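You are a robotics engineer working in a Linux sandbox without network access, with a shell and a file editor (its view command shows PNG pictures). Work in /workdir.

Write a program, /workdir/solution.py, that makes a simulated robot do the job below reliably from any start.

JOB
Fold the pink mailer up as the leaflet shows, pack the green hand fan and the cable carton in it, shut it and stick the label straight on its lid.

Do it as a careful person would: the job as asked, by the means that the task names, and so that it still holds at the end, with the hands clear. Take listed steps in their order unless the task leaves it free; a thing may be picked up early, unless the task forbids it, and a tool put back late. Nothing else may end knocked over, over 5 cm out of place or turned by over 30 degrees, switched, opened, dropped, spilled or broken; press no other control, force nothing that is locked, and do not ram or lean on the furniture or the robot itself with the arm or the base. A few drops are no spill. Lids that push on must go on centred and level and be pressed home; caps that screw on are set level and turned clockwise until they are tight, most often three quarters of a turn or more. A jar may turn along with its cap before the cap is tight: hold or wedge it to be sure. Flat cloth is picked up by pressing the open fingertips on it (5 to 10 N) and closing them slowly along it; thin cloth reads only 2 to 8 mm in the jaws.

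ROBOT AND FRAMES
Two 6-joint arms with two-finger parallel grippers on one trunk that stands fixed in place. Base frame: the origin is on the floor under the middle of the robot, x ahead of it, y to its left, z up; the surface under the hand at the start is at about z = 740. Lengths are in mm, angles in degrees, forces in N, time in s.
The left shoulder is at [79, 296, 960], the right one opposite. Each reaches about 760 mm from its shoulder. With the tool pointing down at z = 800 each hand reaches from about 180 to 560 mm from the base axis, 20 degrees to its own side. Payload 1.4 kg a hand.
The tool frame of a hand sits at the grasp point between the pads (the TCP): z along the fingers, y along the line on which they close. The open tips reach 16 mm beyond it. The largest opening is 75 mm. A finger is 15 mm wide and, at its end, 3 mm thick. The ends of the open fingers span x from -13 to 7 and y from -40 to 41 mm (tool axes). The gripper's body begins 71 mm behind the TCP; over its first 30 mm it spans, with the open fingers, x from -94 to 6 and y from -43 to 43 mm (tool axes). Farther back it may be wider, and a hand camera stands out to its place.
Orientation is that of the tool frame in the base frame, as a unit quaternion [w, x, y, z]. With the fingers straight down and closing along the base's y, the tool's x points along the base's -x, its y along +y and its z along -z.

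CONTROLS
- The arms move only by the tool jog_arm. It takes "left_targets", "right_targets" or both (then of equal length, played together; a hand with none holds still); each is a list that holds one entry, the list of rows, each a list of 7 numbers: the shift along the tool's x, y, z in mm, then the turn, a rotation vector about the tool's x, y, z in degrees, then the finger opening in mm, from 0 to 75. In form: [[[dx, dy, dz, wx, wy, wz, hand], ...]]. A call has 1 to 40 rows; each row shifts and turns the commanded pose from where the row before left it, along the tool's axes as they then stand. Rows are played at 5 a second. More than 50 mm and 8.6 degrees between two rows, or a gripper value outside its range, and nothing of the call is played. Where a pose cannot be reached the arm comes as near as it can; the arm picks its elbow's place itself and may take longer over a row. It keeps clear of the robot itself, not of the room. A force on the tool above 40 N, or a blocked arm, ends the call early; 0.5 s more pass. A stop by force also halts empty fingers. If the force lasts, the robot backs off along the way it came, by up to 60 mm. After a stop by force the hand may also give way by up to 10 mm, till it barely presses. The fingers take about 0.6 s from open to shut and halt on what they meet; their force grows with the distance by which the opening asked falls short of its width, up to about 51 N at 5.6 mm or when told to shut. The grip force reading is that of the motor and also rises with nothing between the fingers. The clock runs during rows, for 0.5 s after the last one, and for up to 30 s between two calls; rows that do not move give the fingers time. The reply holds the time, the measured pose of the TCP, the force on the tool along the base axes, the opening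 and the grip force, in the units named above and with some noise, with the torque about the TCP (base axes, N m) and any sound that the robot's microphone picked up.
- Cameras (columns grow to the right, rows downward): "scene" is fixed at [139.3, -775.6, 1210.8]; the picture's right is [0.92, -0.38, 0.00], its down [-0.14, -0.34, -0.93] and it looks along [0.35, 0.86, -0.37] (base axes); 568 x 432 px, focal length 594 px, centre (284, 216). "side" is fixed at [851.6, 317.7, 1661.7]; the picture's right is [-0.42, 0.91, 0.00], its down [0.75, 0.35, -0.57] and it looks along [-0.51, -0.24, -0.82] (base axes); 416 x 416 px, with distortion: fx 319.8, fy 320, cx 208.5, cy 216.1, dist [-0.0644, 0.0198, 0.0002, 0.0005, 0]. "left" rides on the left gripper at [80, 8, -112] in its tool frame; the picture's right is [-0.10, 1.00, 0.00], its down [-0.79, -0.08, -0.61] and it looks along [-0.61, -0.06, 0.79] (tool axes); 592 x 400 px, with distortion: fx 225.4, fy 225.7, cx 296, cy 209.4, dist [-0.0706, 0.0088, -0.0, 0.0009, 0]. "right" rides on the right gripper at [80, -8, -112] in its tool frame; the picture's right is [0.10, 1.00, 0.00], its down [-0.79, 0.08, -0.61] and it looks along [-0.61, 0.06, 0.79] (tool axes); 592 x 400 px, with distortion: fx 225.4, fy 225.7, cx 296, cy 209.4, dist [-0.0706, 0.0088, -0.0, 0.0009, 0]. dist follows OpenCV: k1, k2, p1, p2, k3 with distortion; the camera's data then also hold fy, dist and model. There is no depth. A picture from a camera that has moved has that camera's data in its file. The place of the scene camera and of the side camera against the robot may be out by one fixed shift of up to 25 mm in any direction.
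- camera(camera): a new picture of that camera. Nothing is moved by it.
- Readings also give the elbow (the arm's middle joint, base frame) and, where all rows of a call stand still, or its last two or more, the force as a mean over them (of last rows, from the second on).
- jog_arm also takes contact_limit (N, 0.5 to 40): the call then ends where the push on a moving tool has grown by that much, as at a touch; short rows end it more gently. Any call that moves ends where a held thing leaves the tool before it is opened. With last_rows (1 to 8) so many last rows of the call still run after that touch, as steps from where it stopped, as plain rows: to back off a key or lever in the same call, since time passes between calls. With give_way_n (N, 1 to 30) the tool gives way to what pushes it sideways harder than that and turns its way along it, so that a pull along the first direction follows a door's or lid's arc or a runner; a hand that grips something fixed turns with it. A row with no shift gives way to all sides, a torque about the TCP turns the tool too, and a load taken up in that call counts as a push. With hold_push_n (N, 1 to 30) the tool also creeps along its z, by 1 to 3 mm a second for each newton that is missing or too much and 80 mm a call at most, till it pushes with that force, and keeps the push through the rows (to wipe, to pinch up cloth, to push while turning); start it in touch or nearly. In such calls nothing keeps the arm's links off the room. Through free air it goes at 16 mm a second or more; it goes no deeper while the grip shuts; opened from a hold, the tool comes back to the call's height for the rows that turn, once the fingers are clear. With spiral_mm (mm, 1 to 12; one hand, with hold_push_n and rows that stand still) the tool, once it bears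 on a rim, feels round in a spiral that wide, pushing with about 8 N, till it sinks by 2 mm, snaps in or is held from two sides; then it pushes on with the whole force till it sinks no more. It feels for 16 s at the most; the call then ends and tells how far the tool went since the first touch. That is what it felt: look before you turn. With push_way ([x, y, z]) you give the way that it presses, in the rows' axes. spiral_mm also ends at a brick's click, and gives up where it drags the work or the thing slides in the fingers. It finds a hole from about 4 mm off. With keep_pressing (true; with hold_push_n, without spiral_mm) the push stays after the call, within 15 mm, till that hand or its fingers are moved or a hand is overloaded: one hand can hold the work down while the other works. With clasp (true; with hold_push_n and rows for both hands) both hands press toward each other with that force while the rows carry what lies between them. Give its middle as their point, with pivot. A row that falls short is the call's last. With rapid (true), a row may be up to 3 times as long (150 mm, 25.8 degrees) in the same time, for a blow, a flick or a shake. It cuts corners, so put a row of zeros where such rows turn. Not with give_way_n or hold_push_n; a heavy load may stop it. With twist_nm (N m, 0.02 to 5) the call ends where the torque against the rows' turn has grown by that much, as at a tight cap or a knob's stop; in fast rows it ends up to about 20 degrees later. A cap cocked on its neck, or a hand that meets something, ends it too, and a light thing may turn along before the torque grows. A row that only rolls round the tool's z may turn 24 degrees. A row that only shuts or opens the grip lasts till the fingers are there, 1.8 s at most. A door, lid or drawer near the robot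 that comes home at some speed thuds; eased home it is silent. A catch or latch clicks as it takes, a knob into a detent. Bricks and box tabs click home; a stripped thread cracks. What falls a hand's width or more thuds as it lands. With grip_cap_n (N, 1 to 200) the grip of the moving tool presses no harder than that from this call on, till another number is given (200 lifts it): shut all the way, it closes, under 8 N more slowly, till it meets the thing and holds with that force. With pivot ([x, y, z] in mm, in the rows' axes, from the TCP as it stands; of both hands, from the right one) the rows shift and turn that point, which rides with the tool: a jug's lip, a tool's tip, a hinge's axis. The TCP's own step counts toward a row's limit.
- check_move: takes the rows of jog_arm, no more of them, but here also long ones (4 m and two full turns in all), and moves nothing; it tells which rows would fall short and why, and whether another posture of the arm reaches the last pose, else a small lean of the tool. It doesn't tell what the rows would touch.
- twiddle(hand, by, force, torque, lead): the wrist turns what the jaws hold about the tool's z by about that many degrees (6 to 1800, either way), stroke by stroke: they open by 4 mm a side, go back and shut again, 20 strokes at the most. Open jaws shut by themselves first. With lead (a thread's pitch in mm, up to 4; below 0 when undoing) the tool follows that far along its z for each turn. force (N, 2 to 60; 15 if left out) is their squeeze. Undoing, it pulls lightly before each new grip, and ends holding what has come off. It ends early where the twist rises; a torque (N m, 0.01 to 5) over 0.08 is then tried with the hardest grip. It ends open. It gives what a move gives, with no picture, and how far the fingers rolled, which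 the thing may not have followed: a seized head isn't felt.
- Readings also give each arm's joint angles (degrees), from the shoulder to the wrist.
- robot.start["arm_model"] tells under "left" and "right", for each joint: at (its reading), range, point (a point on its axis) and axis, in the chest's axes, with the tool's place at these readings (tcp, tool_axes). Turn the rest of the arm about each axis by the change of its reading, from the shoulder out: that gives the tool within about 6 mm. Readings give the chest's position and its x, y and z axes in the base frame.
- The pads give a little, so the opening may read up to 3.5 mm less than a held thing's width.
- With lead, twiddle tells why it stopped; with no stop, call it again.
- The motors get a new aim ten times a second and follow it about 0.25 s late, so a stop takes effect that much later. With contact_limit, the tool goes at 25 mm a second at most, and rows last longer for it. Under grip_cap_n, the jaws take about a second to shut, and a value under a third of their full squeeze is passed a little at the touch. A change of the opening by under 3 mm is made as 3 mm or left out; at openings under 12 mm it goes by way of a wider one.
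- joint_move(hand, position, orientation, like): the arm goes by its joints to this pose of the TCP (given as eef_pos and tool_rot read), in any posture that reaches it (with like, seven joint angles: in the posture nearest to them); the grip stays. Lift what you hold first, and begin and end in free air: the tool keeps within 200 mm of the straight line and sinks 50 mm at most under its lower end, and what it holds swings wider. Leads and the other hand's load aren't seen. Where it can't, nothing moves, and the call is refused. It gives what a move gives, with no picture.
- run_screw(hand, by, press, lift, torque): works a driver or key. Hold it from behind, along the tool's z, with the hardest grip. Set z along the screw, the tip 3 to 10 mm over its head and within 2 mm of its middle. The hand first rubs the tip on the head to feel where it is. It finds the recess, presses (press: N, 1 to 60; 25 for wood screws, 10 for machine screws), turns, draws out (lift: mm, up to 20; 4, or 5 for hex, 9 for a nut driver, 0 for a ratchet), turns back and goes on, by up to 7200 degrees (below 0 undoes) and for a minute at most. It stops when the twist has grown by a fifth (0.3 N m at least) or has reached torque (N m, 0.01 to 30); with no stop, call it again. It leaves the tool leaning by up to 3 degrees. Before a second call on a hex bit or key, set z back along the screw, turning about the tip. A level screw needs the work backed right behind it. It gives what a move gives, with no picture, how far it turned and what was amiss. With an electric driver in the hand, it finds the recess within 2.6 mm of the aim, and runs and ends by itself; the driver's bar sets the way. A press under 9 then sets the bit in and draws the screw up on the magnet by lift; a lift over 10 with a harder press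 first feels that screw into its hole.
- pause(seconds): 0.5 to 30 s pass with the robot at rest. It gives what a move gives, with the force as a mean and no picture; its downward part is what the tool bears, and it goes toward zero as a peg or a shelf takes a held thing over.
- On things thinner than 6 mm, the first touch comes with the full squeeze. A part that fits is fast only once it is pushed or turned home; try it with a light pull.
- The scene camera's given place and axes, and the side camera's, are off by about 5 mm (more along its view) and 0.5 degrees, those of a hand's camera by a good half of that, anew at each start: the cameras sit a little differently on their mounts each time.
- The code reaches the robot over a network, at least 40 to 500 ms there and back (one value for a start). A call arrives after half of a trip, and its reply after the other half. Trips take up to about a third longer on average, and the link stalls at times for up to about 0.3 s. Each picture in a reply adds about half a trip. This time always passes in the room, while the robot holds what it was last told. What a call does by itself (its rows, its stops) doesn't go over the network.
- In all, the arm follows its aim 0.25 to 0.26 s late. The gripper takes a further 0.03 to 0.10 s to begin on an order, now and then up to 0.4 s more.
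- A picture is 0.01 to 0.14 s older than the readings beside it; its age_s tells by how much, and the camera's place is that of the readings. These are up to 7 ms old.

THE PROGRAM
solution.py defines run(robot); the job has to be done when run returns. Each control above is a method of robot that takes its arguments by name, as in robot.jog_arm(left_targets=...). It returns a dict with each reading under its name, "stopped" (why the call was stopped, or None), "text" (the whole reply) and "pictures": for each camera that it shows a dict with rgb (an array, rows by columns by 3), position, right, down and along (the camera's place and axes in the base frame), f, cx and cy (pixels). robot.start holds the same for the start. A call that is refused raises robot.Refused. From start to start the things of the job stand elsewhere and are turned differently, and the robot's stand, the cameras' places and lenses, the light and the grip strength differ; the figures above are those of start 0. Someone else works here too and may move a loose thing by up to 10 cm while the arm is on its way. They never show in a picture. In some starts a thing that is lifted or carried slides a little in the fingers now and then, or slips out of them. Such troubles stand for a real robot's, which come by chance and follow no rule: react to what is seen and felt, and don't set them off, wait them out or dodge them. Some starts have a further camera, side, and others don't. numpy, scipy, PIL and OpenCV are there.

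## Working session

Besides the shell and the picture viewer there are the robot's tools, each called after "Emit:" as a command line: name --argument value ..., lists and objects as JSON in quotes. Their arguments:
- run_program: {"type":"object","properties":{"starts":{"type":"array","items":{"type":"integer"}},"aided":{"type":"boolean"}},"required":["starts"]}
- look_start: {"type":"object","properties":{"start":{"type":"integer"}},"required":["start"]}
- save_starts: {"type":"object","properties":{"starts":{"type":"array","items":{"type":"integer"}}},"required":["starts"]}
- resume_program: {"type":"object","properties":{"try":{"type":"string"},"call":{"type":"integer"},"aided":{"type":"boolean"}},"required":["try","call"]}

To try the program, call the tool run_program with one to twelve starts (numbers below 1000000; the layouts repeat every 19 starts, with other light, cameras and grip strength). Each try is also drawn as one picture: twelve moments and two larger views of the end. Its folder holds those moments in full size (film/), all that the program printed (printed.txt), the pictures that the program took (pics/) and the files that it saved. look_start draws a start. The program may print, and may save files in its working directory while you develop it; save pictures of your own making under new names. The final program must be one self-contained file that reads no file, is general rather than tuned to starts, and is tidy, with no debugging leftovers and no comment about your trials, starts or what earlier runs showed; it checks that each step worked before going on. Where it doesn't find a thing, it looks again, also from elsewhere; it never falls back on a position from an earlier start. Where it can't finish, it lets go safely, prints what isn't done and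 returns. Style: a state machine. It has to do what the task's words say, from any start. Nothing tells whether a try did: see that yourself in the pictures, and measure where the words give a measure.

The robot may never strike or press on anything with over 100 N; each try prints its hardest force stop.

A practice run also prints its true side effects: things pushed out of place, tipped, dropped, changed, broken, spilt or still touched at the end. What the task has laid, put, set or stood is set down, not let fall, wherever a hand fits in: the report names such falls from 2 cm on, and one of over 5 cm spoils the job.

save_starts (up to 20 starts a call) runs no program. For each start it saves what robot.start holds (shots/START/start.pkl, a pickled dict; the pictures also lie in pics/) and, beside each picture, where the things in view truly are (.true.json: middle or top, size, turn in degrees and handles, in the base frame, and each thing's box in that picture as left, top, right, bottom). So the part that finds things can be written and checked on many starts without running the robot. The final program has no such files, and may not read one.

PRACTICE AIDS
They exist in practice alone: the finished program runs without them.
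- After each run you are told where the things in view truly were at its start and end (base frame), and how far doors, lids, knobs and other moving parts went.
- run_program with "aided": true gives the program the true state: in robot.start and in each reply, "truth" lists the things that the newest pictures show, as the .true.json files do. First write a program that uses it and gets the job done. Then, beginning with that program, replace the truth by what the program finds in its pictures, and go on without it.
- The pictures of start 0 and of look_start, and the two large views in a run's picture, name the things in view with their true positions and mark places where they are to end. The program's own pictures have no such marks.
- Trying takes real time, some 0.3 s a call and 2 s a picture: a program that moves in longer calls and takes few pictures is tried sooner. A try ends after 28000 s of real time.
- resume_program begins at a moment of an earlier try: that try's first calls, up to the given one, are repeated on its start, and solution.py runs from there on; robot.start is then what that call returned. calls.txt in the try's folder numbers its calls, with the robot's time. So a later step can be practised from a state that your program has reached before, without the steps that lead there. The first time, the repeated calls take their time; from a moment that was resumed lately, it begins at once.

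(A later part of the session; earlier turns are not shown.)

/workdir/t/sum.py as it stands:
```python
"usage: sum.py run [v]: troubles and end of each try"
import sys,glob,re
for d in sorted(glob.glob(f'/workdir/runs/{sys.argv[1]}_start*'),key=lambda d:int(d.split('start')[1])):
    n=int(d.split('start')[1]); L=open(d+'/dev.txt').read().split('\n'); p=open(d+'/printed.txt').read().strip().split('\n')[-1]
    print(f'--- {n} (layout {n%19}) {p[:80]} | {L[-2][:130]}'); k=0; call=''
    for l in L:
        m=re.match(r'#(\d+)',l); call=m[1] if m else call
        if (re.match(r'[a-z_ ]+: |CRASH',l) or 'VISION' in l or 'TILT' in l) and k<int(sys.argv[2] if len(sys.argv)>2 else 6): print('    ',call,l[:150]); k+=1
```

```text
truly, parts that move: pink mailer right front ear turns from 90 (shut) to 0 (open) degrees: 0 at the start, -17.1 to 152.7 on the way, 89.6 at the end; pink mailer front wall turns from 90 (shut) to 0 (open) degrees: 0 at the start, 0 to 144.1 on the way, 89.3 at the end; pink mailer right outer wall turns from 90 (shut) to 0 (open) degrees: -0 at the start, -0.1 to 90.3 on the way, 89.6 at the end; pink mailer right wall top turns from 90 (shut) to 0 (open) degrees: 0 at the start, 0 to 90.4 on the way, 89.1 at the end; pink mailer right inner wall turns from 90 (shut) to 0 (open) degrees: 0 at the start, 0 to 111.3 on the way, 90.3 at the end; pink mailer left front ear turns from 90 (shut) to 0 (open) degrees: -0 at the start, -17.1 to 157.1 on the way, 89.6 at the end; pink mailer left inner wall turns from 90 (shut) to 0 (open) degrees: -0 at the start, -0 to 107.2 on the way, 88.1 at the end; pink mailer right back ear turns from 90 (shut) to 0 (open) degrees: -0 at the start, -35.1 to 157.9 on the way, 90 at the end
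lay_label lay_label t=952 5 troubles

start 82: the program ran to its end; ended at 326 s after 330 calls; force stops 3, the hardest at 40 N; side effects: none; picture: runs/100_start82/film.png
truly, at the start (base frame, mm): pink mailer middle [430.0, -28.0, 741.0], turned -84.0 degrees; green hand fan middle [728.0, 237.0, 761.0], turned 166.0 degrees; pink mailer inside top [434.0, -28.0, 743.0], turned -84.0 degrees; cable carton middle [593.0, 243.0, 749.0], turned -65.0 degrees; label middle [632.0, -412.0, 815.0], turned -70.0 degrees; pink mailer front wall middle [331.0, -38.0, 741.0], turned to 0.0 degrees (shut 90.0, open 0.0); pink mailer right front ear middle [346.0, -175.0, 741.0], turned to -0.0 degrees (shut 90.0, open 0.0); pink mailer right outer wall middle [444.0, -179.0, 741.0], turned to -0.0 degrees (shut 90.0, open 0.0); pink mailer left front ear middle [319.0, 99.0, 741.0], turned to -0.0 degrees (shut 90.0, open 0.0); pink mailer right wall top middle [448.0, -219.0, 741.0], turned to 0.0 degrees (shut 90.0, open 0.0); pink mailer right inner wall middle [452.0, -259.0, 741.0], turned to 0.0 degrees (shut 90.0, open 0.0); pink mailer left outer wall middle [415.0, 122.0, 741.0], turned to 0.0 degrees (shut 90.0, open 0.0); pink mailer back wall middle [528.0, -19.0, 741.0], turned to -0.0 degrees (shut 90.0, open 0.0); pink mailer right back ear middle [540.0, -156.0, 741.0], turned to 0.0 degrees (shut 90.0, open 0.0); pink mailer left inner wall middle [407.0, 203.0, 741.0], turned to 0.0 degrees (shut 90.0, open 0.0); pink mailer left wall top middle [411.0, 163.0, 741.0], turned to 0.0 degrees (shut 90.0, open 0.0)
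truly, at the end (base frame, mm): pink mailer middle [317.0, 7.0, 762.0], turned -89.0 degrees; green hand fan middle [446.0, 457.0, 761.0], turned -90.0 degrees; pink mailer inside top [321.0, 7.0, 762.0], turned -89.0 degrees; cable carton middle [587.0, 378.0, 749.0], turned -1.0 degrees; label middle [632.0, -412.0, 815.0], turned -70.0 degrees; pink mailer left wall top middle [313.0, 199.0, 762.0], turned to 0.1 degrees (shut 90.0, open 0.0); pink mailer left inner wall middle [312.0, 239.0, 762.0], turned to 0.1 degrees (shut 90.0, open 0.0); pink mailer right wall top middle [321.0, -185.0, 762.0], turned to 1.2 degrees (shut 90.0, open 0.0); pink mailer right inner wall middle [322.0, -225.0, 763.0], turned to -0.0 degrees (shut 90.0, open 0.0); pink mailer left outer wall middle [314.0, 158.0, 762.0], turned to 0.0 degrees (shut 90.0, open 0.0); pink mailer left front ear middle [229.0, 143.0, 807.0], turned to 0.0 degrees (shut 90.0, open 0.0); pink mailer right outer wall middle [320.0, -144.0, 762.0], turned to -0.0 degrees (shut 90.0, open 0.0); pink mailer right front ear middle [235.0, -132.0, 807.0], turned to 0.1 degrees (shut 90.0, open 0.0); pink mailer left back ear middle [408.0, 147.0, 742.0], turned to 0.1 degrees (shut 90.0, open 0.0); pink mailer right back ear middle [414.0, -128.0, 742.0], turned to 0.1 degrees (shut 90.0, open 0.0); pink mailer front wall middle [231.0, 5.0, 808.0], turned to 22.4 degrees (shut 90.0, open 0.0)
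truly, parts that move: pink mailer front wall turns from 90 (shut) to 0 (open) degrees: 0 at the start, 0 to 64.6 on the way, 22.4 at the end; pink mailer right front ear turns from 90 (shut) to 0 (open) degrees: -0 at the start, -0 to 0.2 on the way, 0.1 at the end; pink mailer right outer wall turns from 90 (shut) to 0 (open) degrees: -0 at the start, -0.1 to 1.2 on the way, -0 at the end; pink mailer left front ear turns from 90 (shut) to 0 (open) degrees: -0 at the start, -0 to -0 on the way, 0 at the end; pink mailer right wall top turns from 90 (shut) to 0 (open) degrees: 0 at the start, 0 to 1.3 on the way, 1.2 at the end; pink mailer right inner wall turns from 90 (shut) to 0 (open) degrees: 0 at the start, 0 to 0.2 on the way, -0 at the end; pink mailer left outer wall turns from 90 (shut) to 0 (open) degrees: 0 at the start, 0 to 0.2 on the way, 0 at the end; pink mailer back wall turns from 90 (shut) to 0 (open) degrees: -0 at the start, -1.1 to 60.3 on the way, 18.9 at the end
crease_back_wall crease_back_wall t=325 5 troubles

start 83: the program ran to its end; ended at 819 s after 588 calls; force stops 0; side effects: none; picture: runs/100_start83/film.png
truly, at the start (base frame, mm): pink mailer middle [357.0, -175.0, 741.0], turned -103.0 degrees; green hand fan middle [464.0, 272.0, 761.0], turned 48.0 degrees; pink mailer inside top [361.0, -175.0, 743.0], turned -103.0 degrees; cable carton middle [546.0, 35.0, 749.0], turned 129.0 degrees; label middle [486.0, -446.0, 815.0], turned -113.0 degrees; pink mailer right outer wall middle [322.0, -321.0, 741.0], turned to -0.0 degrees (shut 90.0, open 0.0); pink mailer right front ear middle [230.0, -286.0, 741.0], turned to -0.0 degrees (shut 90.0, open 0.0); pink mailer right wall top middle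 [313.0, -361.0, 741.0], turned to 0.0 degrees (shut 90.0, open 0.0); pink mailer front wall middle [261.0, -152.0, 741.0], turned to 0.0 degrees (shut 90.0, open 0.0); pink mailer right back ear middle [420.0, -331.0, 741.0], turned to 0.0 degrees (shut 90.0, open 0.0); pink mailer right inner wall middle [303.0, -400.0, 741.0], turned to 0.0 degrees (shut 90.0, open 0.0); pink mailer back wall middle [454.0, -198.0, 741.0], turned to -0.0 degrees (shut 90.0, open 0.0); pink mailer right lid wing middle [518.0, -347.0, 741.0], turned to 0.0 degrees (shut 90.0, open 0.0); pink mailer left front ear middle [294.0, -18.0, 741.0], turned to -0.0 degrees (shut 90.0, open 0.0); pink mailer left outer wall middle [392.0, -28.0, 741.0], turned to 0.0 degrees (shut 90.0, open 0.0); pink mailer lid middle [548.0, -220.0, 741.0], turned to -0.0 degrees (shut 90.0, open 0.0)
truly, at the end (base frame, mm): label middle [389.0, 6.0, 816.0], turned -92.0 degrees; pink mailer left wall top middle [388.0, 115.0, 816.0], turned to 90.6 degrees (shut 90.0, open 0.0); pink mailer left outer wall middle [388.0, 118.0, 779.0], turned to 89.6 degrees (shut 90.0, open 0.0); pink mailer left lid wing middle [389.0, 106.0, 786.0], turned to 90.7 degrees (shut 90.0, open 0.0); pink mailer left inner wall middle [388.0, 111.0, 779.0], turned to 88.8 degrees (shut 90.0, open 0.0); pink mailer right wall top middle [380.0, -106.0, 817.0], turned to 88.9 degrees (shut 90.0, open 0.0); pink mailer right outer wall middle [380.0, -109.0, 779.0], turned to 89.6 degrees (shut 90.0, open 0.0); pink mailer right lid wing middle [382.0, -97.0, 786.0], turned to 91.3 degrees (shut 90.0, open 0.0); pink mailer right inner wall middle [381.0, -102.0, 780.0], turned to 90.5 degrees (shut 90.0, open 0.0); pink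 mailer lid middle [384.0, 5.0, 814.0], turned to 91.2 degrees (shut 90.0, open 0.0); pink mailer tuck flap middle [325.0, 6.0, 778.0], turned to 88.5 degrees (shut 90.0, open 0.0); pink mailer front wall middle [322.0, 7.0, 779.0], turned to 89.3 degrees (shut 90.0, open 0.0); pink mailer back wall middle [445.0, 3.0, 779.0], turned to 91.0 degrees (shut 90.0, open 0.0); label feeder middle [516.0, -459.0, 777.0], turned -113.0 degrees; mailer leaflet middle [835.0, -178.0, 873.0], turned -92.0 degrees
truly, parts that move: pink mailer right outer wall turns from 90 (shut) to 0 (open) degrees: -0 at the start, -0.1 to 90.3 on the way, 89.6 at the end; pink mailer right front ear turns from 90 (shut) to 0 (open) degrees: -0 at the start, -25.3 to 153.2 on the way, 90 at the end; pink mailer right wall top turns from 90 (shut) to 0 (open) degrees: 0 at the start, 0 to 90.4 on the way, 88.9 at the end; pink mailer front wall turns from 90 (shut) to 0 (open) degrees: 0 at the start, 0 to 147.3 on the way, 89.3 at the end; pink mailer right back ear turns from 90 (shut) to 0 (open) degrees: 0 at the start, -36.1 to 157.3 on the way, 90 at the end; pink mailer right inner wall turns from 90 (shut) to 0 (open) degrees: 0 at the start, 0 to 111.7 on the way, 90.5 at the end; pink mailer back wall turns from 90 (shut) to 0 (open) degrees: -0 at the start, -1.2 to 150.5 on the way, 91 at the end; pink mailer right lid wing turns from 90 (shut) to 0 (open) degrees: 0 at the start, 0 to 172 on the way, 91.3 at the end
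done press_label t=819 0 troubles

start 85: the program ran to its end; ended at 856 s after 647 calls; force stops 0; side effects: none; picture: runs/100_start85/film.png
truly, at the start (base frame, mm): pink mailer middle [251.0, -68.0, 741.0], turned -90.0 degrees; green hand fan middle [313.0, 449.0, 761.0], turned -39.0 degrees; pink mailer inside top [255.0, -68.0, 743.0], turned -90.0 degrees; cable carton middle [358.0, 255.0, 749.0], turned -149.0 degrees; label middle [498.0, -370.0, 815.0], turned -63.0 degrees; pink mailer left wall top middle [253.0, 124.0, 741.0], turned to 0.0 degrees (shut 90.0, open 0.0); pink mailer left outer wall middle [252.0, 83.0, 741.0], turned to 0.0 degrees (shut 90.0, open 0.0); pink mailer left back ear middle [350.0, 69.0, 741.0], turned to 0.0 degrees (shut 90.0, open 0.0); pink mailer left inner wall middle [253.0, 164.0, 741.0], turned to 0.0 degrees (shut 90.0, open 0.0); pink mailer back wall middle [351.0, -68.0, 741.0], turned to -0.0 degrees (shut 90.0, open 0.0); pink mailer right back ear middle [348.0, -206.0, 741.0], turned to 0.0 degrees (shut 90.0, open 0.0); pink mailer right outer wall middle [250.0, -219.0, 741.0], turned to -0.0 degrees (shut 90.0, open 0.0); pink mailer right wall top middle [250.0, -259.0, 741.0], turned to 0.0 degrees (shut 90.0, open 0.0); pink mailer right lid wing middle [447.0, -199.0, 741.0], turned to 0.0 degrees (shut 90.0, open 0.0); pink mailer left lid wing middle [449.0, 61.0, 741.0], turned to 0.0 degrees (shut 90.0, open 0.0); pink mailer lid middle [448.0, -69.0, 741.0], turned to -0.0 degrees (shut 90.0, open 0.0)
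truly, at the end (base frame, mm): pink mailer middle [368.0, 60.0, 741.0], turned -79.0 degrees; label middle [373.0, 63.0, 821.0], turned -81.0 degrees; pink mailer tuck flap middle [310.0, 49.0, 786.0], turned to 92.3 degrees (shut 90.0, open 0.0); pink mailer front wall middle [307.0, 48.0, 779.0], turned to 89.3 degrees (shut 90.0, open 0.0); pink mailer lid middle [369.0, 60.0, 818.0], turned to 87.3 degrees (shut 90.0, open 0.0); pink mailer left wall top middle [348.0, 168.0, 816.0], turned to 90.5 degrees (shut 90.0, open 0.0); pink mailer left lid wing middle [350.0, 159.0, 790.0], turned to 92.2 degrees (shut 90.0, open 0.0); pink mailer left outer wall middle [348.0, 171.0, 779.0], turned to 89.6 degrees (shut 90.0, open 0.0); pink mailer back wall middle [428.0, 71.0, 779.0], turned to 91.0 degrees (shut 90.0, open 0.0); pink mailer right wall top middle [389.0, -49.0, 817.0], turned to 90.2 degrees (shut 90.0, open 0.0); pink mailer right lid wing middle [386.0, -40.0, 790.0], turned to 92.4 degrees (shut 90.0, open 0.0); pink mailer right inner wall middle [388.0, -45.0, 780.0], turned to 89.3 degrees (shut 90.0, open 0.0); pink mailer right outer wall middle [389.0, -52.0, 779.0], turned to 89.6 degrees (shut 90.0, open 0.0); mailer leaflet middle [742.0, 63.0, 873.0], turned -84.0 degrees
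truly, parts that move: pink mailer left wall top turns from 90 (shut) to 0 (open) degrees: 0 at the start, 0 to 99.3 on the way, 90.5 at the end; pink mailer left outer wall turns from 90 (shut) to 0 (open) degrees: 0 at the start, -0.1 to 90.3 on the way, 89.6 at the end; pink mailer left back ear turns from 90 (shut) to 0 (open) degrees: 0 at the start, -36.8 to 157.3 on the way, 89.5 at the end; pink mailer left inner wall turns from 90 (shut) to 0 (open) degrees: 0 at the start, 0 to 106.4 on the way, 88.9 at the end; pink mailer back wall turns from 90 (shut) to 0 (open) degrees: -0 at the start, -1.2 to 150.6 on the way, 91 at the end; pink mailer right back ear turns from 90 (shut) to 0 (open) degrees: 0 at the start, -36.8 to 154 on the way, 90 at the end; pink mailer right outer wall turns from 90 (shut) to 0 (open) degrees: -0 at the start, -0.1 to 90.4 on the way, 89.6 at the end; pink mailer right wall top turns from 90 (shut) to 0 (open) degrees: 0 at the start, 0 to 91.7 on the way, 90.2 at the end
free_label free_label t=856 10 troubles

start 86: the program ran to its end; ended at 916 s after 753 calls; force stops 0; side effects: none; picture: runs/100_start86/film.png
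truly, at the start (base frame, mm): pink mailer middle [442.0, -86.0, 741.0], turned -122.0 degrees; green hand fan middle [428.0, 334.0, 761.0], turned 174.0 degrees; pink mailer inside top [445.0, -88.0, 743.0], turned -122.0 degrees; cable carton middle [733.0, 152.0, 749.0], turned -118.0 degrees; label middle [629.0, -447.0, 815.0], turned -70.0 degrees; pink mailer right front ear middle [287.0, -151.0, 741.0], turned to -0.0 degrees (shut 90.0, open 0.0); pink mailer right outer wall middle [363.0, -214.0, 741.0], turned to -0.0 degrees (shut 90.0, open 0.0); pink mailer right wall top middle [341.0, -249.0, 741.0], turned to 0.0 degrees (shut 90.0, open 0.0); pink mailer right inner wall middle [320.0, -283.0, 741.0], turned to 0.0 degrees (shut 90.0, open 0.0); pink mailer front wall middle [358.0, -34.0, 741.0], turned to 0.0 degrees (shut 90.0, open 0.0); pink mailer left front ear middle [431.0, 83.0, 741.0], turned to -0.0 degrees (shut 90.0, open 0.0); pink mailer right back ear middle [453.0, -254.0, 741.0], turned to 0.0 degrees (shut 90.0, open 0.0); pink mailer back wall middle [526.0, -138.0, 741.0], turned to -0.0 degrees (shut 90.0, open 0.0); pink mailer left outer wall middle [521.0, 43.0, 741.0], turned to 0.0 degrees (shut 90.0, open 0.0); pink mailer left wall top middle [543.0, 78.0, 741.0], turned to 0.0 degrees (shut 90.0, open 0.0); pink mailer left inner wall middle [564.0, 112.0, 741.0], turned to 0.0 degrees (shut 90.0, open 0.0)
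truly, at the end (base frame, mm): pink mailer middle [387.0, 9.0, 741.0], turned -91.0 degrees; label middle [619.0, -446.0, 854.0], turned -66.0 degrees; pink mailer right wall top middle [385.0, -101.0, 816.0], turned to 90.5 degrees (shut 90.0, open 0.0); pink mailer left wall top middle [389.0, 119.0, 816.0], turned to 91.3 degrees (shut 90.0, open 0.0); pink mailer right outer wall middle [385.0, -104.0, 779.0], turned to 89.6 degrees (shut 90.0, open 0.0); pink mailer left outer wall middle [389.0, 123.0, 779.0], turned to 89.6 degrees (shut 90.0, open 0.0); pink mailer right lid wing middle [386.0, -92.0, 786.0], turned to 92.3 degrees (shut 90.0, open 0.0); pink mailer right inner wall middle [385.0, -97.0, 779.0], turned to 89.0 degrees (shut 90.0, open 0.0); pink mailer left lid wing middle [390.0, 110.0, 786.0], turned to 92.4 degrees (shut 90.0, open 0.0); pink mailer left inner wall middle [389.0, 115.0, 779.0], turned to 88.1 degrees (shut 90.0, open 0.0); pink mailer lid middle [387.0, 9.0, 814.0], turned to 91.2 degrees (shut 90.0, open 0.0); pink mailer back wall middle [448.0, 8.0, 779.0], turned to 91.0 degrees (shut 90.0, open 0.0); pink mailer tuck flap middle [328.0, 10.0, 778.0], turned to 88.5 degrees (shut 90.0, open 0.0); pink mailer front wall middle [325.0, 10.0, 779.0], turned to 89.3 degrees (shut 90.0, open 0.0); label feeder middle [660.0, -436.0, 777.0], turned -70.0 degrees
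truly, parts that move: pink mailer right front ear turns from 90 (shut) to 0 (open) degrees: -0 at the start, -26.5 to 154.6 on the way, 89.5 at the end; pink mailer right outer wall turns from 90 (shut) to 0 (open) degrees: -0 at the start, -0.1 to 90.3 on the way, 89.6 at the end; pink mailer right wall top turns from 90 (shut) to 0 (open) degrees: 0 at the start, 0 to 91.8 on the way, 90.5 at the end; pink mailer right inner wall turns from 90 (shut) to 0 (open) degrees: 0 at the start, 0 to 110.8 on the way, 89 at the end; pink mailer front wall turns from 90 (shut) to 0 (open) degrees: 0 at the start, -0.2 to 147.7 on the way, 89.3 at the end; pink mailer left front ear turns from 90 (shut) to 0 (open) degrees: -0 at the start, -26.5 to 154.3 on the way, 89.6 at the end; pink mailer right back ear turns from 90 (shut) to 0 (open) degrees: 0 at the start, -36 to 156.4 on the way, 90 at the end; pink mailer back wall turns from 90 (shut) to 0 (open) degrees: -0 at the start, -1.2 to 150.5 on the way, 91 at the end
peel_label peel_label t=916 5 troubles

start 88: the program ran to its end; ended at 1088 s after 659 calls; force stops 0; side effects: mb label is still touched; picture: runs/100_start88/film.png
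truly, at the start (base frame, mm): pink mailer middle [358.0, -121.0, 741.0], turned -89.0 degrees; green hand fan middle [324.0, 396.0, 761.0], turned -133.0 degrees; pink mailer inside top [362.0, -121.0, 743.0], turned -89.0 degrees; cable carton middle [487.0, 158.0, 749.0], turned 4.0 degrees; label middle [503.0, -381.0, 815.0], turned -66.0 degrees; pink mailer front wall middle [259.0, -123.0, 741.0], turned to 0.0 degrees (shut 90.0, open 0.0); pink mailer right front ear middle [263.0, -260.0, 741.0], turned to -0.0 degrees (shut 90.0, open 0.0); pink mailer right outer wall middle [361.0, -272.0, 741.0], turned to -0.0 degrees (shut 90.0, open 0.0); pink mailer back wall middle [457.0, -119.0, 741.0], turned to -0.0 degrees (shut 90.0, open 0.0); pink mailer right wall top middle [362.0, -313.0, 741.0], turned to 0.0 degrees (shut 90.0, open 0.0); pink mailer left front ear middle [257.0, 15.0, 741.0], turned to -0.0 degrees (shut 90.0, open 0.0); pink mailer right back ear middle [458.0, -256.0, 741.0], turned to 0.0 degrees (shut 90.0, open 0.0); pink mailer left outer wall middle [355.0, 30.0, 741.0], turned to 0.0 degrees (shut 90.0, open 0.0); pink mailer right inner wall middle [363.0, -353.0, 741.0], turned to 0.0 degrees (shut 90.0, open 0.0); pink mailer left back ear middle [453.0, 19.0, 741.0], turned to 0.0 degrees (shut 90.0, open 0.0); pink mailer left wall top middle [354.0, 71.0, 741.0], turned to 0.0 degrees (shut 90.0, open 0.0)
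truly, at the end (base frame, mm): label middle [391.0, 68.0, 834.0], turned -92.0 degrees; pink mailer lid middle [386.0, 68.0, 819.0], turned to 87.0 degrees (shut 90.0, open 0.0); pink mailer tuck flap middle [327.0, 69.0, 787.0], turned to 92.5 degrees (shut 90.0, open 0.0); pink mailer front wall middle [324.0, 69.0, 779.0], turned to 89.4 degrees (shut 90.0, open 0.0); pink mailer left wall top middle [388.0, 178.0, 817.0], turned to 89.0 degrees (shut 90.0, open 0.0); pink mailer left lid wing middle [387.0, 169.0, 791.0], turned to 92.6 degrees (shut 90.0, open 0.0); pink mailer left outer wall middle [388.0, 182.0, 779.0], turned to 89.6 degrees (shut 90.0, open 0.0); pink mailer back wall middle [447.0, 67.0, 779.0], turned to 90.9 degrees (shut 90.0, open 0.0); pink mailer right lid wing middle [383.0, -32.0, 791.0], turned to 93.9 degrees (shut 90.0, open 0.0); pink mailer right wall top middle [384.0, -42.0, 817.0], turned to 89.5 degrees (shut 90.0, open 0.0); pink mailer right outer wall middle [383.0, -45.0, 779.0], turned to 89.6 degrees (shut 90.0, open 0.0); mailer leaflet middle [785.0, 21.0, 873.0], turned -92.0 degrees
truly, parts that move: pink mailer front wall turns from 90 (shut) to 0 (open) degrees: 0 at the start, 0 to 146 on the way, 89.4 at the end; pink mailer right front ear turns from 90 (shut) to 0 (open) degrees: -0 at the start, -22 to 152.8 on the way, 89.6 at the end; pink mailer right outer wall turns from 90 (shut) to 0 (open) degrees: -0 at the start, -0.1 to 90.3 on the way, 89.6 at the end; pink mailer back wall turns from 90 (shut) to 0 (open) degrees: -0 at the start, -1.1 to 150.9 on the way, 90.9 at the end; pink mailer right wall top turns from 90 (shut) to 0 (open) degrees: 0 at the start, 0 to 91.1 on the way, 89.5 at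 the end; pink mailer left front ear turns from 90 (shut) to 0 (open) degrees: -0 at the start, -22 to 152 on the way, 89.5 at the end; pink mailer right back ear turns from 90 (shut) to 0 (open) degrees: 0 at the start, -37.8 to 159.6 on the way, 89.6 at the end; pink mailer left outer wall turns from 90 (shut) to 0 (open) degrees: 0 at the start, -0.1 to 90.3 on the way, 89.6 at the end
free_label free_label t=1086 6 troubles

start 89: the program ran to its end; ended at 616 s after 473 calls; force stops 0; side effects: none; picture: runs/100_start89/film.png
truly, at the start (base frame, mm): pink mailer middle [306.0, -161.0, 741.0], turned -113.0 degrees; green hand fan middle [311.0, 274.0, 761.0], turned -21.0 degrees; pink mailer inside top [310.0, -162.0, 743.0], turned -113.0 degrees; cable carton middle [471.0, 235.0, 749.0], turned 108.0 degrees; label middle [493.0, -437.0, 815.0], turned -105.0 degrees; pink mailer left front ear middle [270.0, 4.0, 741.0], turned to -0.0 degrees (shut 90.0, open 0.0); pink mailer left wall top middle [381.0, 16.0, 741.0], turned to 0.0 degrees (shut 90.0, open 0.0); pink mailer left outer wall middle [365.0, -22.0, 741.0], turned to 0.0 degrees (shut 90.0, open 0.0); pink mailer left inner wall middle [396.0, 53.0, 741.0], turned to 0.0 degrees (shut 90.0, open 0.0); pink mailer front wall middle [215.0, -123.0, 741.0], turned to 0.0 degrees (shut 90.0, open 0.0); pink mailer right outer wall middle [248.0, -300.0, 741.0], turned to -0.0 degrees (shut 90.0, open 0.0); pink mailer right back ear middle [343.0, -326.0, 741.0], turned to 0.0 degrees (shut 90.0, open 0.0); pink mailer back wall middle [398.0, -199.0, 741.0], turned to -0.0 degrees (shut 90.0, open 0.0); pink mailer left back ear middle [450.0, -72.0, 741.0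], turned to 0.0 degrees (shut 90.0, open 0.0); pink mailer right wall top middle [232.0, -338.0, 741.0], turned to 0.0 degrees (shut 90.0, open 0.0); pink mailer right front ear middle [163.0, -250.0, 741.0], turned to -0.0 degrees (shut 90.0, open 0.0)
truly, at the end (base frame, mm): pink mailer middle [373.0, 10.0, 741.0], turned -91.0 degrees; green hand fan middle [543.0, 418.0, 761.0], turned -91.0 degrees; pink mailer inside top [377.0, 10.0, 743.0], turned -91.0 degrees; cable carton middle [226.0, 362.0, 749.0], turned -90.0 degrees; label middle [493.0, -437.0, 815.0], turned -105.0 degrees; pink mailer left lid wing middle [431.0, 137.0, 877.0], turned to 23.6 degrees (shut 90.0, open 0.0); pink mailer right lid wing middle [438.0, -121.0, 876.0], turned to 0.2 degrees (shut 90.0, open 0.0); pink mailer right wall top middle [370.0, -181.0, 742.0], turned to 0.7 degrees (shut 90.0, open 0.0); pink mailer right inner wall middle [369.0, -222.0, 742.0], turned to 0.2 degrees (shut 90.0, open 0.0); pink mailer left wall top middle [376.0, 202.0, 742.0], turned to 0.6 degrees (shut 90.0, open 0.0); pink mailer left inner wall middle [376.0, 242.0, 742.0], turned to -0.0 degrees (shut 90.0, open 0.0); pink mailer right front ear middle [334.0, -105.0, 779.0], turned to 78.1 degrees (shut 90.0, open 0.0); pink mailer right back ear middle [407.0, -105.0, 779.0], turned to 79.3 degrees (shut 90.0, open 0.0); pink mailer left front ear middle [306.0, 149.0, 777.0], turned to -8.8 degrees (shut 90.0, open 0.0); pink mailer left back ear middle [445.0, 146.0, 777.0], turned to -15.5 degrees (shut 90.0, open 0.0); pink mailer right outer wall middle [371.0, -141.0, 741.0], turned to -0.0 degrees (shut 90.0, open 0.0)
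truly, parts that move: pink mailer left front ear turns from 90 (shut) to 0 (open) degrees: -0 at the start, -23.5 to -0 on the way, -8.8 at the end; pink mailer left wall top turns from 90 (shut) to 0 (open) degrees: 0 at the start, 0 to 0.6 on the way, 0.6 at the end; pink mailer left outer wall turns from 90 (shut) to 0 (open) degrees: 0 at the start, -0.1 to 0.8 on the way, -0 at the end; pink mailer left inner wall turns from 90 (shut) to 0 (open) degrees: 0 at the start, 0 to 0.2 on the way, -0 at the end; pink mailer front wall turns from 90 (shut) to 0 (open) degrees: 0 at the start, 0 to 146.6 on the way, 86 at the end; pink mailer right outer wall turns from 90 (shut) to 0 (open) degrees: -0 at the start, -0.1 to 1.2 on the way, -0 at the end; pink mailer right back ear turns from 90 (shut) to 0 (open) degrees: 0 at the start, -36 to 154 on the way, 79.3 at the end; pink mailer back wall turns from 90 (shut) to 0 (open) degrees: -0 at the start, -1.3 to 150.5 on the way, 87.1 at the end
right_walls right_walls t=613 5 troubles

start 90: the program ran to its end; ended at 820 s after 568 calls; force stops 0; side effects: none; picture: runs/100_start90/film.png
truly, at the start (base frame, mm): pink mailer middle [351.0, 18.0, 741.0], turned -56.0 degrees; green hand fan middle [257.0, 363.0, 761.0], turned 169.0 degrees; pink mailer inside top [355.0, 20.0, 743.0], turned -56.0 degrees; cable carton middle [427.0, 356.0, 749.0], turned 126.0 degrees; label middle [546.0, -324.0, 815.0], turned -67.0 degrees; pink mailer left back ear middle [357.0, 187.0, 741.0], turned to 0.0 degrees (shut 90.0, open 0.0); pink mailer left outer wall middle [268.0, 144.0, 742.0], turned to 0.0 degrees (shut 90.0, open 0.0); pink mailer left wall top middle [245.0, 178.0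, 742.0], turned to -0.0 degrees (shut 90.0, open 0.0); pink mailer front wall middle [269.0, -36.0, 742.0], turned to -0.0 degrees (shut 90.0, open 0.0); pink mailer left lid wing middle [443.0, 235.0, 741.0], turned to 0.0 degrees (shut 90.0, open 0.0); pink mailer left inner wall middle [223.0, 212.0, 741.0], turned to 0.0 degrees (shut 90.0, open 0.0); pink mailer right front ear middle [346.0, -151.0, 742.0], turned to -0.0 degrees (shut 90.0, open 0.0); pink mailer back wall middle [434.0, 73.0, 741.0], turned to 0.0 degrees (shut 90.0, open 0.0); pink mailer left front ear middle [194.0, 79.0, 742.0], turned to -0.0 degrees (shut 90.0, open 0.0); pink mailer lid middle [515.0, 127.0, 741.0], turned to -0.0 degrees (shut 90.0, open 0.0); pink mailer right outer wall middle [435.0, -108.0, 741.0], turned to 0.0 degrees (shut 90.0, open 0.0)
truly, at the end (base frame, mm): label middle [381.0, 40.0, 820.0], turned -91.0 degrees; pink mailer left wall top middle [378.0, 149.0, 817.0], turned to 89.8 degrees (shut 90.0, open 0.0); pink mailer left outer wall middle [378.0, 152.0, 779.0], turned to 89.6 degrees (shut 90.0, open 0.0); pink mailer left lid wing middle [377.0, 140.0, 790.0], turned to 90.9 degrees (shut 90.0, open 0.0); pink mailer right wall top middle [375.0, -71.0, 817.0], turned to 89.4 degrees (shut 90.0, open 0.0); pink mailer right outer wall middle [375.0, -75.0, 779.0], turned to 89.6 degrees (shut 90.0, open 0.0); pink mailer right lid wing middle [375.0, -62.0, 790.0], turned to 92.2 degrees (shut 90.0, open 0.0); pink mailer right inner wall middle [375.0, -68.0, 780.0], turned to 90.0 degrees (shut 90.0, open 0.0); pink mailer lid middle [377.0, 39.0, 818.0], turned to 87.4 degrees (shut 90.0, open 0.0); label feeder middle [576.0, -311.0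, 777.0], turned -67.0 degrees; pink mailer tuck flap middle [317.0, 39.0, 786.0], turned to 92.2 degrees (shut 90.0, open 0.0); pink mailer front wall middle [314.0, 39.0, 779.0], turned to 89.3 degrees (shut 90.0, open 0.0); pink mailer back wall middle [437.0, 38.0, 779.0], turned to 90.9 degrees (shut 90.0, open 0.0); mailer leaflet middle [804.0, -82.0, 873.0], turned -85.0 degrees
truly, parts that move: pink mailer left back ear turns from 90 (shut) to 0 (open) degrees: 0 at the start, -31.6 to 157.4 on the way, 89.5 at the end; pink mailer left outer wall turns from 90 (shut) to 0 (open) degrees: 0 at the start, -0.1 to 90.3 on the way, 89.6 at the end; pink mailer left wall top turns from 90 (shut) to 0 (open) degrees: -0 at the start, -0 to 99.5 on the way, 89.8 at the end; pink mailer front wall turns from 90 (shut) to 0 (open) degrees: -0 at the start, -0 to 146.3 on the way, 89.3 at the end; pink mailer left lid wing turns from 90 (shut) to 0 (open) degrees: 0 at the start, -2.9 to 172 on the way, 90.9 at the end; pink mailer left inner wall turns from 90 (shut) to 0 (open) degrees: 0 at the start, 0 to 109.4 on the way, 89.5 at the end; pink mailer right front ear turns from 90 (shut) to 0 (open) degrees: -0 at the start, -22.7 to 149.9 on the way, 90 at the end; pink mailer back wall turns from 90 (shut) to 0 (open) degrees: 0 at the start, -1.2 to 149.2 on the way, 90.9 at the end
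done press_label t=820 0 troubles

start 91: the program ran to its end; ended at 870 s after 626 calls; force stops 0; side effects: none; picture: runs/100_start91/film.png
truly, at the start (base frame, mm): pink mailer middle [427.0, -104.0, 741.0], turned -97.0 degrees; green hand fan middle [533.0, 200.0, 761.0], turned -5.0 degrees; pink mailer inside top [431.0, -105.0, 743.0], turned -97.0 degrees; cable carton middle [346.0, 206.0, 749.0], turned -7.0 degrees; label middle [650.0, -397.0, 815.0], turned -119.0 degrees; pink mailer right front ear middle [314.0, -229.0, 741.0], turned to -0.0 degrees (shut 90.0, open 0.0); pink mailer front wall middle [329.0, -92.0, 741.0], turned to 0.0 degrees (shut 90.0, open 0.0); pink mailer right outer wall middle [409.0, -254.0, 741.0], turned to -0.0 degrees (shut 90.0, open 0.0); pink mailer right wall top middle [404.0, -295.0, 741.0], turned to 0.0 degrees (shut 90.0, open 0.0); pink mailer right inner wall middle [399.0, -335.0, 741.0], turned to 0.0 degrees (shut 90.0, open 0.0); pink mailer right back ear middle [508.0, -253.0, 741.0], turned to 0.0 degrees (shut 90.0, open 0.0); pink mailer back wall middle [526.0, -116.0, 741.0], turned to -0.0 degrees (shut 90.0, open 0.0); pink mailer left front ear middle [347.0, 44.0, 741.0], turned to -0.0 degrees (shut 90.0, open 0.0); pink mailer left outer wall middle [445.0, 46.0, 741.0], turned to -0.0 degrees (shut 90.0, open 0.0); pink mailer left wall top middle [450.0, 86.0, 741.0], turned to 0.0 degrees (shut 90.0, open 0.0); pink mailer left back ear middle [541.0, 21.0, 741.0], turned to 0.0 degrees (shut 90.0, open 0.0)
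truly, at the end (base frame, mm): label middle [376.0, 9.0, 820.0], turned -90.0 degrees; pink mailer left wall top middle [371.0, 118.0, 816.0], turned to 90.8 degrees (shut 90.0, open 0.0); pink mailer left outer wall middle [371.0, 121.0, 779.0], turned to 89.6 degrees (shut 90.0, open 0.0); pink mailer left lid wing middle [371.0, 110.0, 790.0], turned to 89.2 degrees (shut 90.0, open 0.0); pink mailer right wall top middle [371.0, -103.0, 817.0], turned to 89.2 degrees (shut 90.0, open 0.0); pink mailer right outer wall middle [371.0, -106.0, 779.0], turned to 89.6 degrees (shut 90.0, open 0.0); pink mailer right lid wing middle [371.0, -94.0, 790.0], turned to 91.3 degrees (shut 90.0, open 0.0); pink mailer right inner wall middle [371.0, -99.0, 780.0], turned to 90.2 degrees (shut 90.0, open 0.0); pink mailer lid middle [371.0, 7.0, 818.0], turned to 87.7 degrees (shut 90.0, open 0.0); pink mailer tuck flap middle [312.0, 7.0, 785.0], turned to 91.9 degrees (shut 90.0, open 0.0); pink mailer front wall middle [309.0, 7.0, 779.0], turned to 89.3 degrees (shut 90.0, open 0.0); pink mailer back wall middle [432.0, 7.0, 779.0], turned to 90.9 degrees (shut 90.0, open 0.0); label feeder middle [678.0, -413.0, 777.0], turned -120.0 degrees
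truly, parts that move: pink mailer right front ear turns from 90 (shut) to 0 (open) degrees: -0 at the start, -23 to 152.6 on the way, 89.8 at the end; pink mailer front wall turns from 90 (shut) to 0 (open) degrees: 0 at the start, 0 to 146.5 on the way, 89.3 at the end; pink mailer right outer wall turns from 90 (shut) to 0 (open) degrees: -0 at the start, -0.1 to 90.3 on the way, 89.6 at the end; pink mailer right wall top turns from 90 (shut) to 0 (open) degrees: 0 at the start, 0 to 90.8 on the way, 89.2 at the end; pink mailer right inner wall turns from 90 (shut) to 0 (open) degrees: 0 at the start, 0 to 111.6 on the way, 90.2 at the end; pink mailer right back ear turns from 90 (shut) to 0 (open) degrees: 0 at the start, -30.6 to 159.1 on the way, 89.8 at the end; pink mailer back wall turns from 90 (shut) to 0 (open) degrees: -0 at the start, -1.1 to 149 on the way, 90.9 at the end; pink mailer left front ear turns from 90 (shut) to 0 (open) degrees: -0 at the start, -23 to 157.9 on the way, 89.5 at the end
done press_label t=870 0 troubles

start 94: the program ran to its end; ended at 950 s after 705 calls; force stops 0; side effects: none; picture: runs/100_start94/film.png
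truly, at the start (base frame, mm): pink mailer middle [307.0, 45.0, 741.0], turned -85.0 degrees; green hand fan middle [309.0, 414.0, 761.0], turned -179.0 degrees; pink mailer inside top [311.0, 46.0, 743.0], turned -85.0 degrees; cable carton middle [580.0, 373.0, 749.0], turned 159.0 degrees; label middle [508.0, -278.0, 815.0], turned -109.0 degrees; pink mailer right front ear middle [220.0, -100.0, 741.0], turned to -0.0 degrees (shut 90.0, open 0.0); pink mailer right outer wall middle [319.0, -105.0, 741.0], turned to -0.0 degrees (shut 90.0, open 0.0); pink mailer front wall middle [208.0, 37.0, 741.0], turned to 0.0 degrees (shut 90.0, open 0.0); pink mailer left inner wall middle [288.0, 277.0, 741.0], turned to 0.0 degrees (shut 90.0, open 0.0); pink mailer left wall top middle [291.0, 237.0, 741.0], turned to 0.0 degrees (shut 90.0, open 0.0); pink mailer left outer wall middle [294.0, 196.0, 741.0], turned to 0.0 degrees (shut 90.0, open 0.0); pink mailer right wall top middle [322.0, -146.0, 741.0], turned to 0.0 degrees (shut 90.0, open 0.0); pink mailer right back ear middle [415.0, -84.0, 741.0], turned to 0.0 degrees (shut 90.0, open 0.0); pink mailer back wall middle [405.0, 53.0, 741.0], turned to -0.0 degrees (shut 90.0, open 0.0); pink mailer left back ear middle [393.0, 190.0, 741.0], turned to 0.0 degrees (shut 90.0, open 0.0); pink mailer left front ear middle [198.0, 175.0, 741.0], turned to -0.0 degrees (shut 90.0, open 0.0)
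truly, at the end (base frame, mm): label middle [390.0, 77.0, 820.0], turned -94.0 degrees; pink mailer left wall top middle [395.0, 185.0, 817.0], turned to 90.2 degrees (shut 90.0, open 0.0); pink mailer left outer wall middle [395.0, 188.0, 779.0], turned to 89.6 degrees (shut 90.0, open 0.0); pink mailer left lid wing middle [394.0, 177.0, 790.0], turned to 90.5 degrees (shut 90.0, open 0.0); pink mailer right wall top middle [381.0, -35.0, 817.0], turned to 89.8 degrees (shut 90.0, open 0.0); pink mailer right outer wall middle [381.0, -38.0, 779.0], turned to 89.6 degrees (shut 90.0, open 0.0); pink mailer right lid wing middle [381.0, -25.0, 790.0], turned to 92.3 degrees (shut 90.0, open 0.0); pink mailer right inner wall middle [381.0, -31.0, 780.0], turned to 89.6 degrees (shut 90.0, open 0.0); label feeder middle [540.0, -288.0, 777.0], turned -109.0 degrees; pink mailer lid middle [388.0, 75.0, 818.0], turned to 87.7 degrees (shut 90.0, open 0.0); pink mailer tuck flap middle [329.0, 79.0, 785.0], turned to 92.0 degrees (shut 90.0, open 0.0); pink mailer back wall middle [449.0, 71.0, 779.0], turned to 91.0 degrees (shut 90.0, open 0.0); pink mailer front wall middle [326.0, 79.0, 779.0], turned to 89.3 degrees (shut 90.0, open 0.0); mailer leaflet middle [813.0, -23.0, 873.0], turned -81.0 degrees
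truly, parts that move: pink mailer right front ear turns from 90 (shut) to 0 (open) degrees: -0 at the start, -27 to 153.4 on the way, 90 at the end; pink mailer right outer wall turns from 90 (shut) to 0 (open) degrees: -0 at the start, -0.1 to 90.3 on the way, 89.6 at the end; pink mailer front wall turns from 90 (shut) to 0 (open) degrees: 0 at the start, 0 to 147.8 on the way, 89.3 at the end; pink mailer left inner wall turns from 90 (shut) to 0 (open) degrees: 0 at the start, 0 to 109.2 on the way, 89.1 at the end; pink mailer left wall top turns from 90 (shut) to 0 (open) degrees: 0 at the start, 0 to 99.3 on the way, 90.2 at the end; pink mailer left outer wall turns from 90 (shut) to 0 (open) degrees: 0 at the start, -0.1 to 90.3 on the way, 89.6 at the end; pink mailer right wall top turns from 90 (shut) to 0 (open) degrees: 0 at the start, 0 to 90.9 on the way, 89.8 at the end; pink mailer right back ear turns from 90 (shut) to 0 (open) degrees: 0 at the start, -34.3 to 155.5 on the way, 90 at the end
done press_label t=950 2 troubles
```

```bash
cd /workdir; cp -r p tmp/p_100; python3 t/sum.py 100 5 | cut -c1-260
```

```text
--- 76 (layout 0) right_walls right_walls t=630 5 troubles | fan[-151.  374.   21.] yaw0 tilt4 carton[130. 332.   9.] yaw-170 tilt0 label[ 129. -381.   75.] yaw-107 tilt0
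     168   VISION front 66 is 85
     168 right_walls: the front fold stands at 66 degrees
     200   VISION front 68 is 85
     200   VISION Lfe 2 is -7
     200 right_walls: the front fold stands at 68 degrees
--- 78 (layout 2) done press_label t=911 1 troubles | fan?[-1.  6. 24.] yaw178 tilt4 carton?[ 4. 56. 40.] yaw0 tilt4 label[ 5.  0. 79.] yaw-90 tilt1
     178 roll_right_side: the tabs of the right side wall have not clicked
     201   VISION Rfe 32 is 78
     201   VISION Rbe 61 is 81
     212   VISION Rfe 54 is 66
--- 79 (layout 3) lay_label lay_label t=952 5 troubles | fan?[-5. -0. 24.] yaw-180 tilt4 carton?[ 4. 51. 40.] yaw1 tilt4 label[  97. -471.  133.] yaw-59 tilt52
     271   VISION Rwin 110 is 94
     285   VISION Rwin 115 is 94
     297   VISION Rwin 114 is 94
     314   VISION Rwin 114 is 93
     336 lay_label: the right arm cannot reach that far
--- 82 (layout 6) crease_back_wall crease_back_wall t=325 5 troubles | fan[137. 448.  21.] yaw-91 tilt4 carton[276. 366.   9.] yaw-2 tilt0 label[ 308. -424.   75.] yaw-71 tilt0
     130 crease_back_wall: the mailer has moved
     141 #141 trouble front=21/22 back=23/22? Lwin=24/24 box[316.   5.   1.] err[27.8  4.8 -0.2] TILT20
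     149 #149 recovered front=21/22? back=23/20? Lwin=24/24 box[316.   5.   1.] err[27.8  4.8 -0.2] TILT20
     149 #149 == crease_back_wall t=248 front=21/22? back=23/20? Lwin=24/24 box[316.   5.   1.] err[27.8  4.8 -0.2] TILT20
     149 crease_back_wall: the mailer has moved
--- 83 (layout 7) done press_label t=819 0 troubles | fan?[-1.  6. 24.] yaw179 tilt4 carton?[-1. 57. 40.] yaw0 tilt4 label[ 5.  2. 76.] yaw-90 tilt2
--- 85 (layout 9) free_label free_label t=856 10 troubles | fan?[-3.  9. 24.] yaw-180 tilt4 carton?[ 0. 53. 41.] yaw-180 tilt4 label[ 5.  2. 81.] yaw-92 tilt2
     364 free_label: the move cannot be made: right hand would fall short: row 2 (row 2: the arm would meet the other arm; short by 11.0 mm and 0.0 degrees; no
     373 while recovering: the move cannot be made: right hand would fall short: row 5, 6 (row 5: the arm would meet the other arm; short by 8.0 mm and 0.0 deg
     374 free_label: the move cannot be made: right hand would fall short: row 1, 2, 3, 4, 5, 6, 7, 8, 9, 10 (row 1: the arm would meet the other arm; short by
     381 while recovering: the move cannot be made: right hand would fall short: row 5, 6 (row 5: the arm would meet the other arm; short by 8.0 mm and 0.0 deg
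     382 free_label: the move has fallen short
--- 86 (layout 10) peel_label peel_label t=916 5 troubles | fan?[-1.  4. 24.] yaw179 tilt4 carton?[ 4. 50. 40.] yaw-180 tilt4 label[ 240. -451.  114.] yaw-65 tilt74
     214   VISION Rtop 16 is 6
     214   VISION Rinn 4 is 14
     356 peel_label: the label has moved
     378 peel_label: the label is not to be seen
     407 peel_label: the label is not to be seen
--- 88 (layout 12) free_label free_label t=1086 6 troubles | fan?[-0. 10. 24.] yaw179 tilt4 carton?[ 6. 55. 40.] yaw-1 tilt4 label[ 5.  0. 94.] yaw-91 tilt2
     24 clear_table: the carton has moved
     356 free_label: the move cannot be made: right hand would fall short: row 5, 6, 7, 8, 9, 10 (row 5: the arm would meet the other arm; short by 4.0 mm and 
     369 free_label: the move cannot be made: right hand would fall short: row 4, 5, 6, 7, 8, 9, 10 (row 4: the arm would meet the other arm; short by 4.0 mm a
     382 free_label: the move cannot be made: right hand would fall short: row 4, 5, 6, 7, 8, 9, 10 (row 4: the arm would meet the other arm; short by 4.0 mm a
     395 free_label: the move cannot be made: right hand would fall short: row 3, 4, 5, 6, 7, 8, 9, 10 (row 3: the arm would meet the other arm; short by 4.0 m
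--- 89 (layout 13) right_walls right_walls t=613 5 troubles | fan[163. 411.  21.] yaw-90 tilt4 carton[-153.  349.    9.] yaw-89 tilt0 label[ 128. -445.   75.] yaw-104 tilt0
     190 right_walls: the front fold stands at 78 degrees
     219 right_walls: the front fold stands at 78 degrees
     248 right_walls: the front fold stands at 79 degrees
     277 right_walls: the front fold stands at 78 degrees
     306 right_walls: the front fold stands at 79 degrees
--- 90 (layout 14) done press_label t=820 0 troubles | fan?[-3.  9. 24.] yaw-179 tilt4 carton?[ 0. 53. 41.] yaw0 tilt4 label[ 5.  1. 80.] yaw-90 tilt2
--- 91 (layout 15) done press_label t=870 0 troubles | fan?[-1.  8. 24.] yaw178 tilt4 carton?[-2. 53. 40.] yaw-1 tilt4 label[ 5.  2. 80.] yaw-90 tilt1
--- 94 (layout 18) done press_label t=950 2 troubles | fan?[-3.  6. 24.] yaw179 tilt4 carton?[ 0. 53. 40.] yaw-180 tilt4 label[ 3.  4. 80.] yaw-90 tilt1
     97 lift_wing: the left wing will not come up
     203   VISION front 74 is 84
     203 crease_front_wall: the front fold stands at 74 degrees
```

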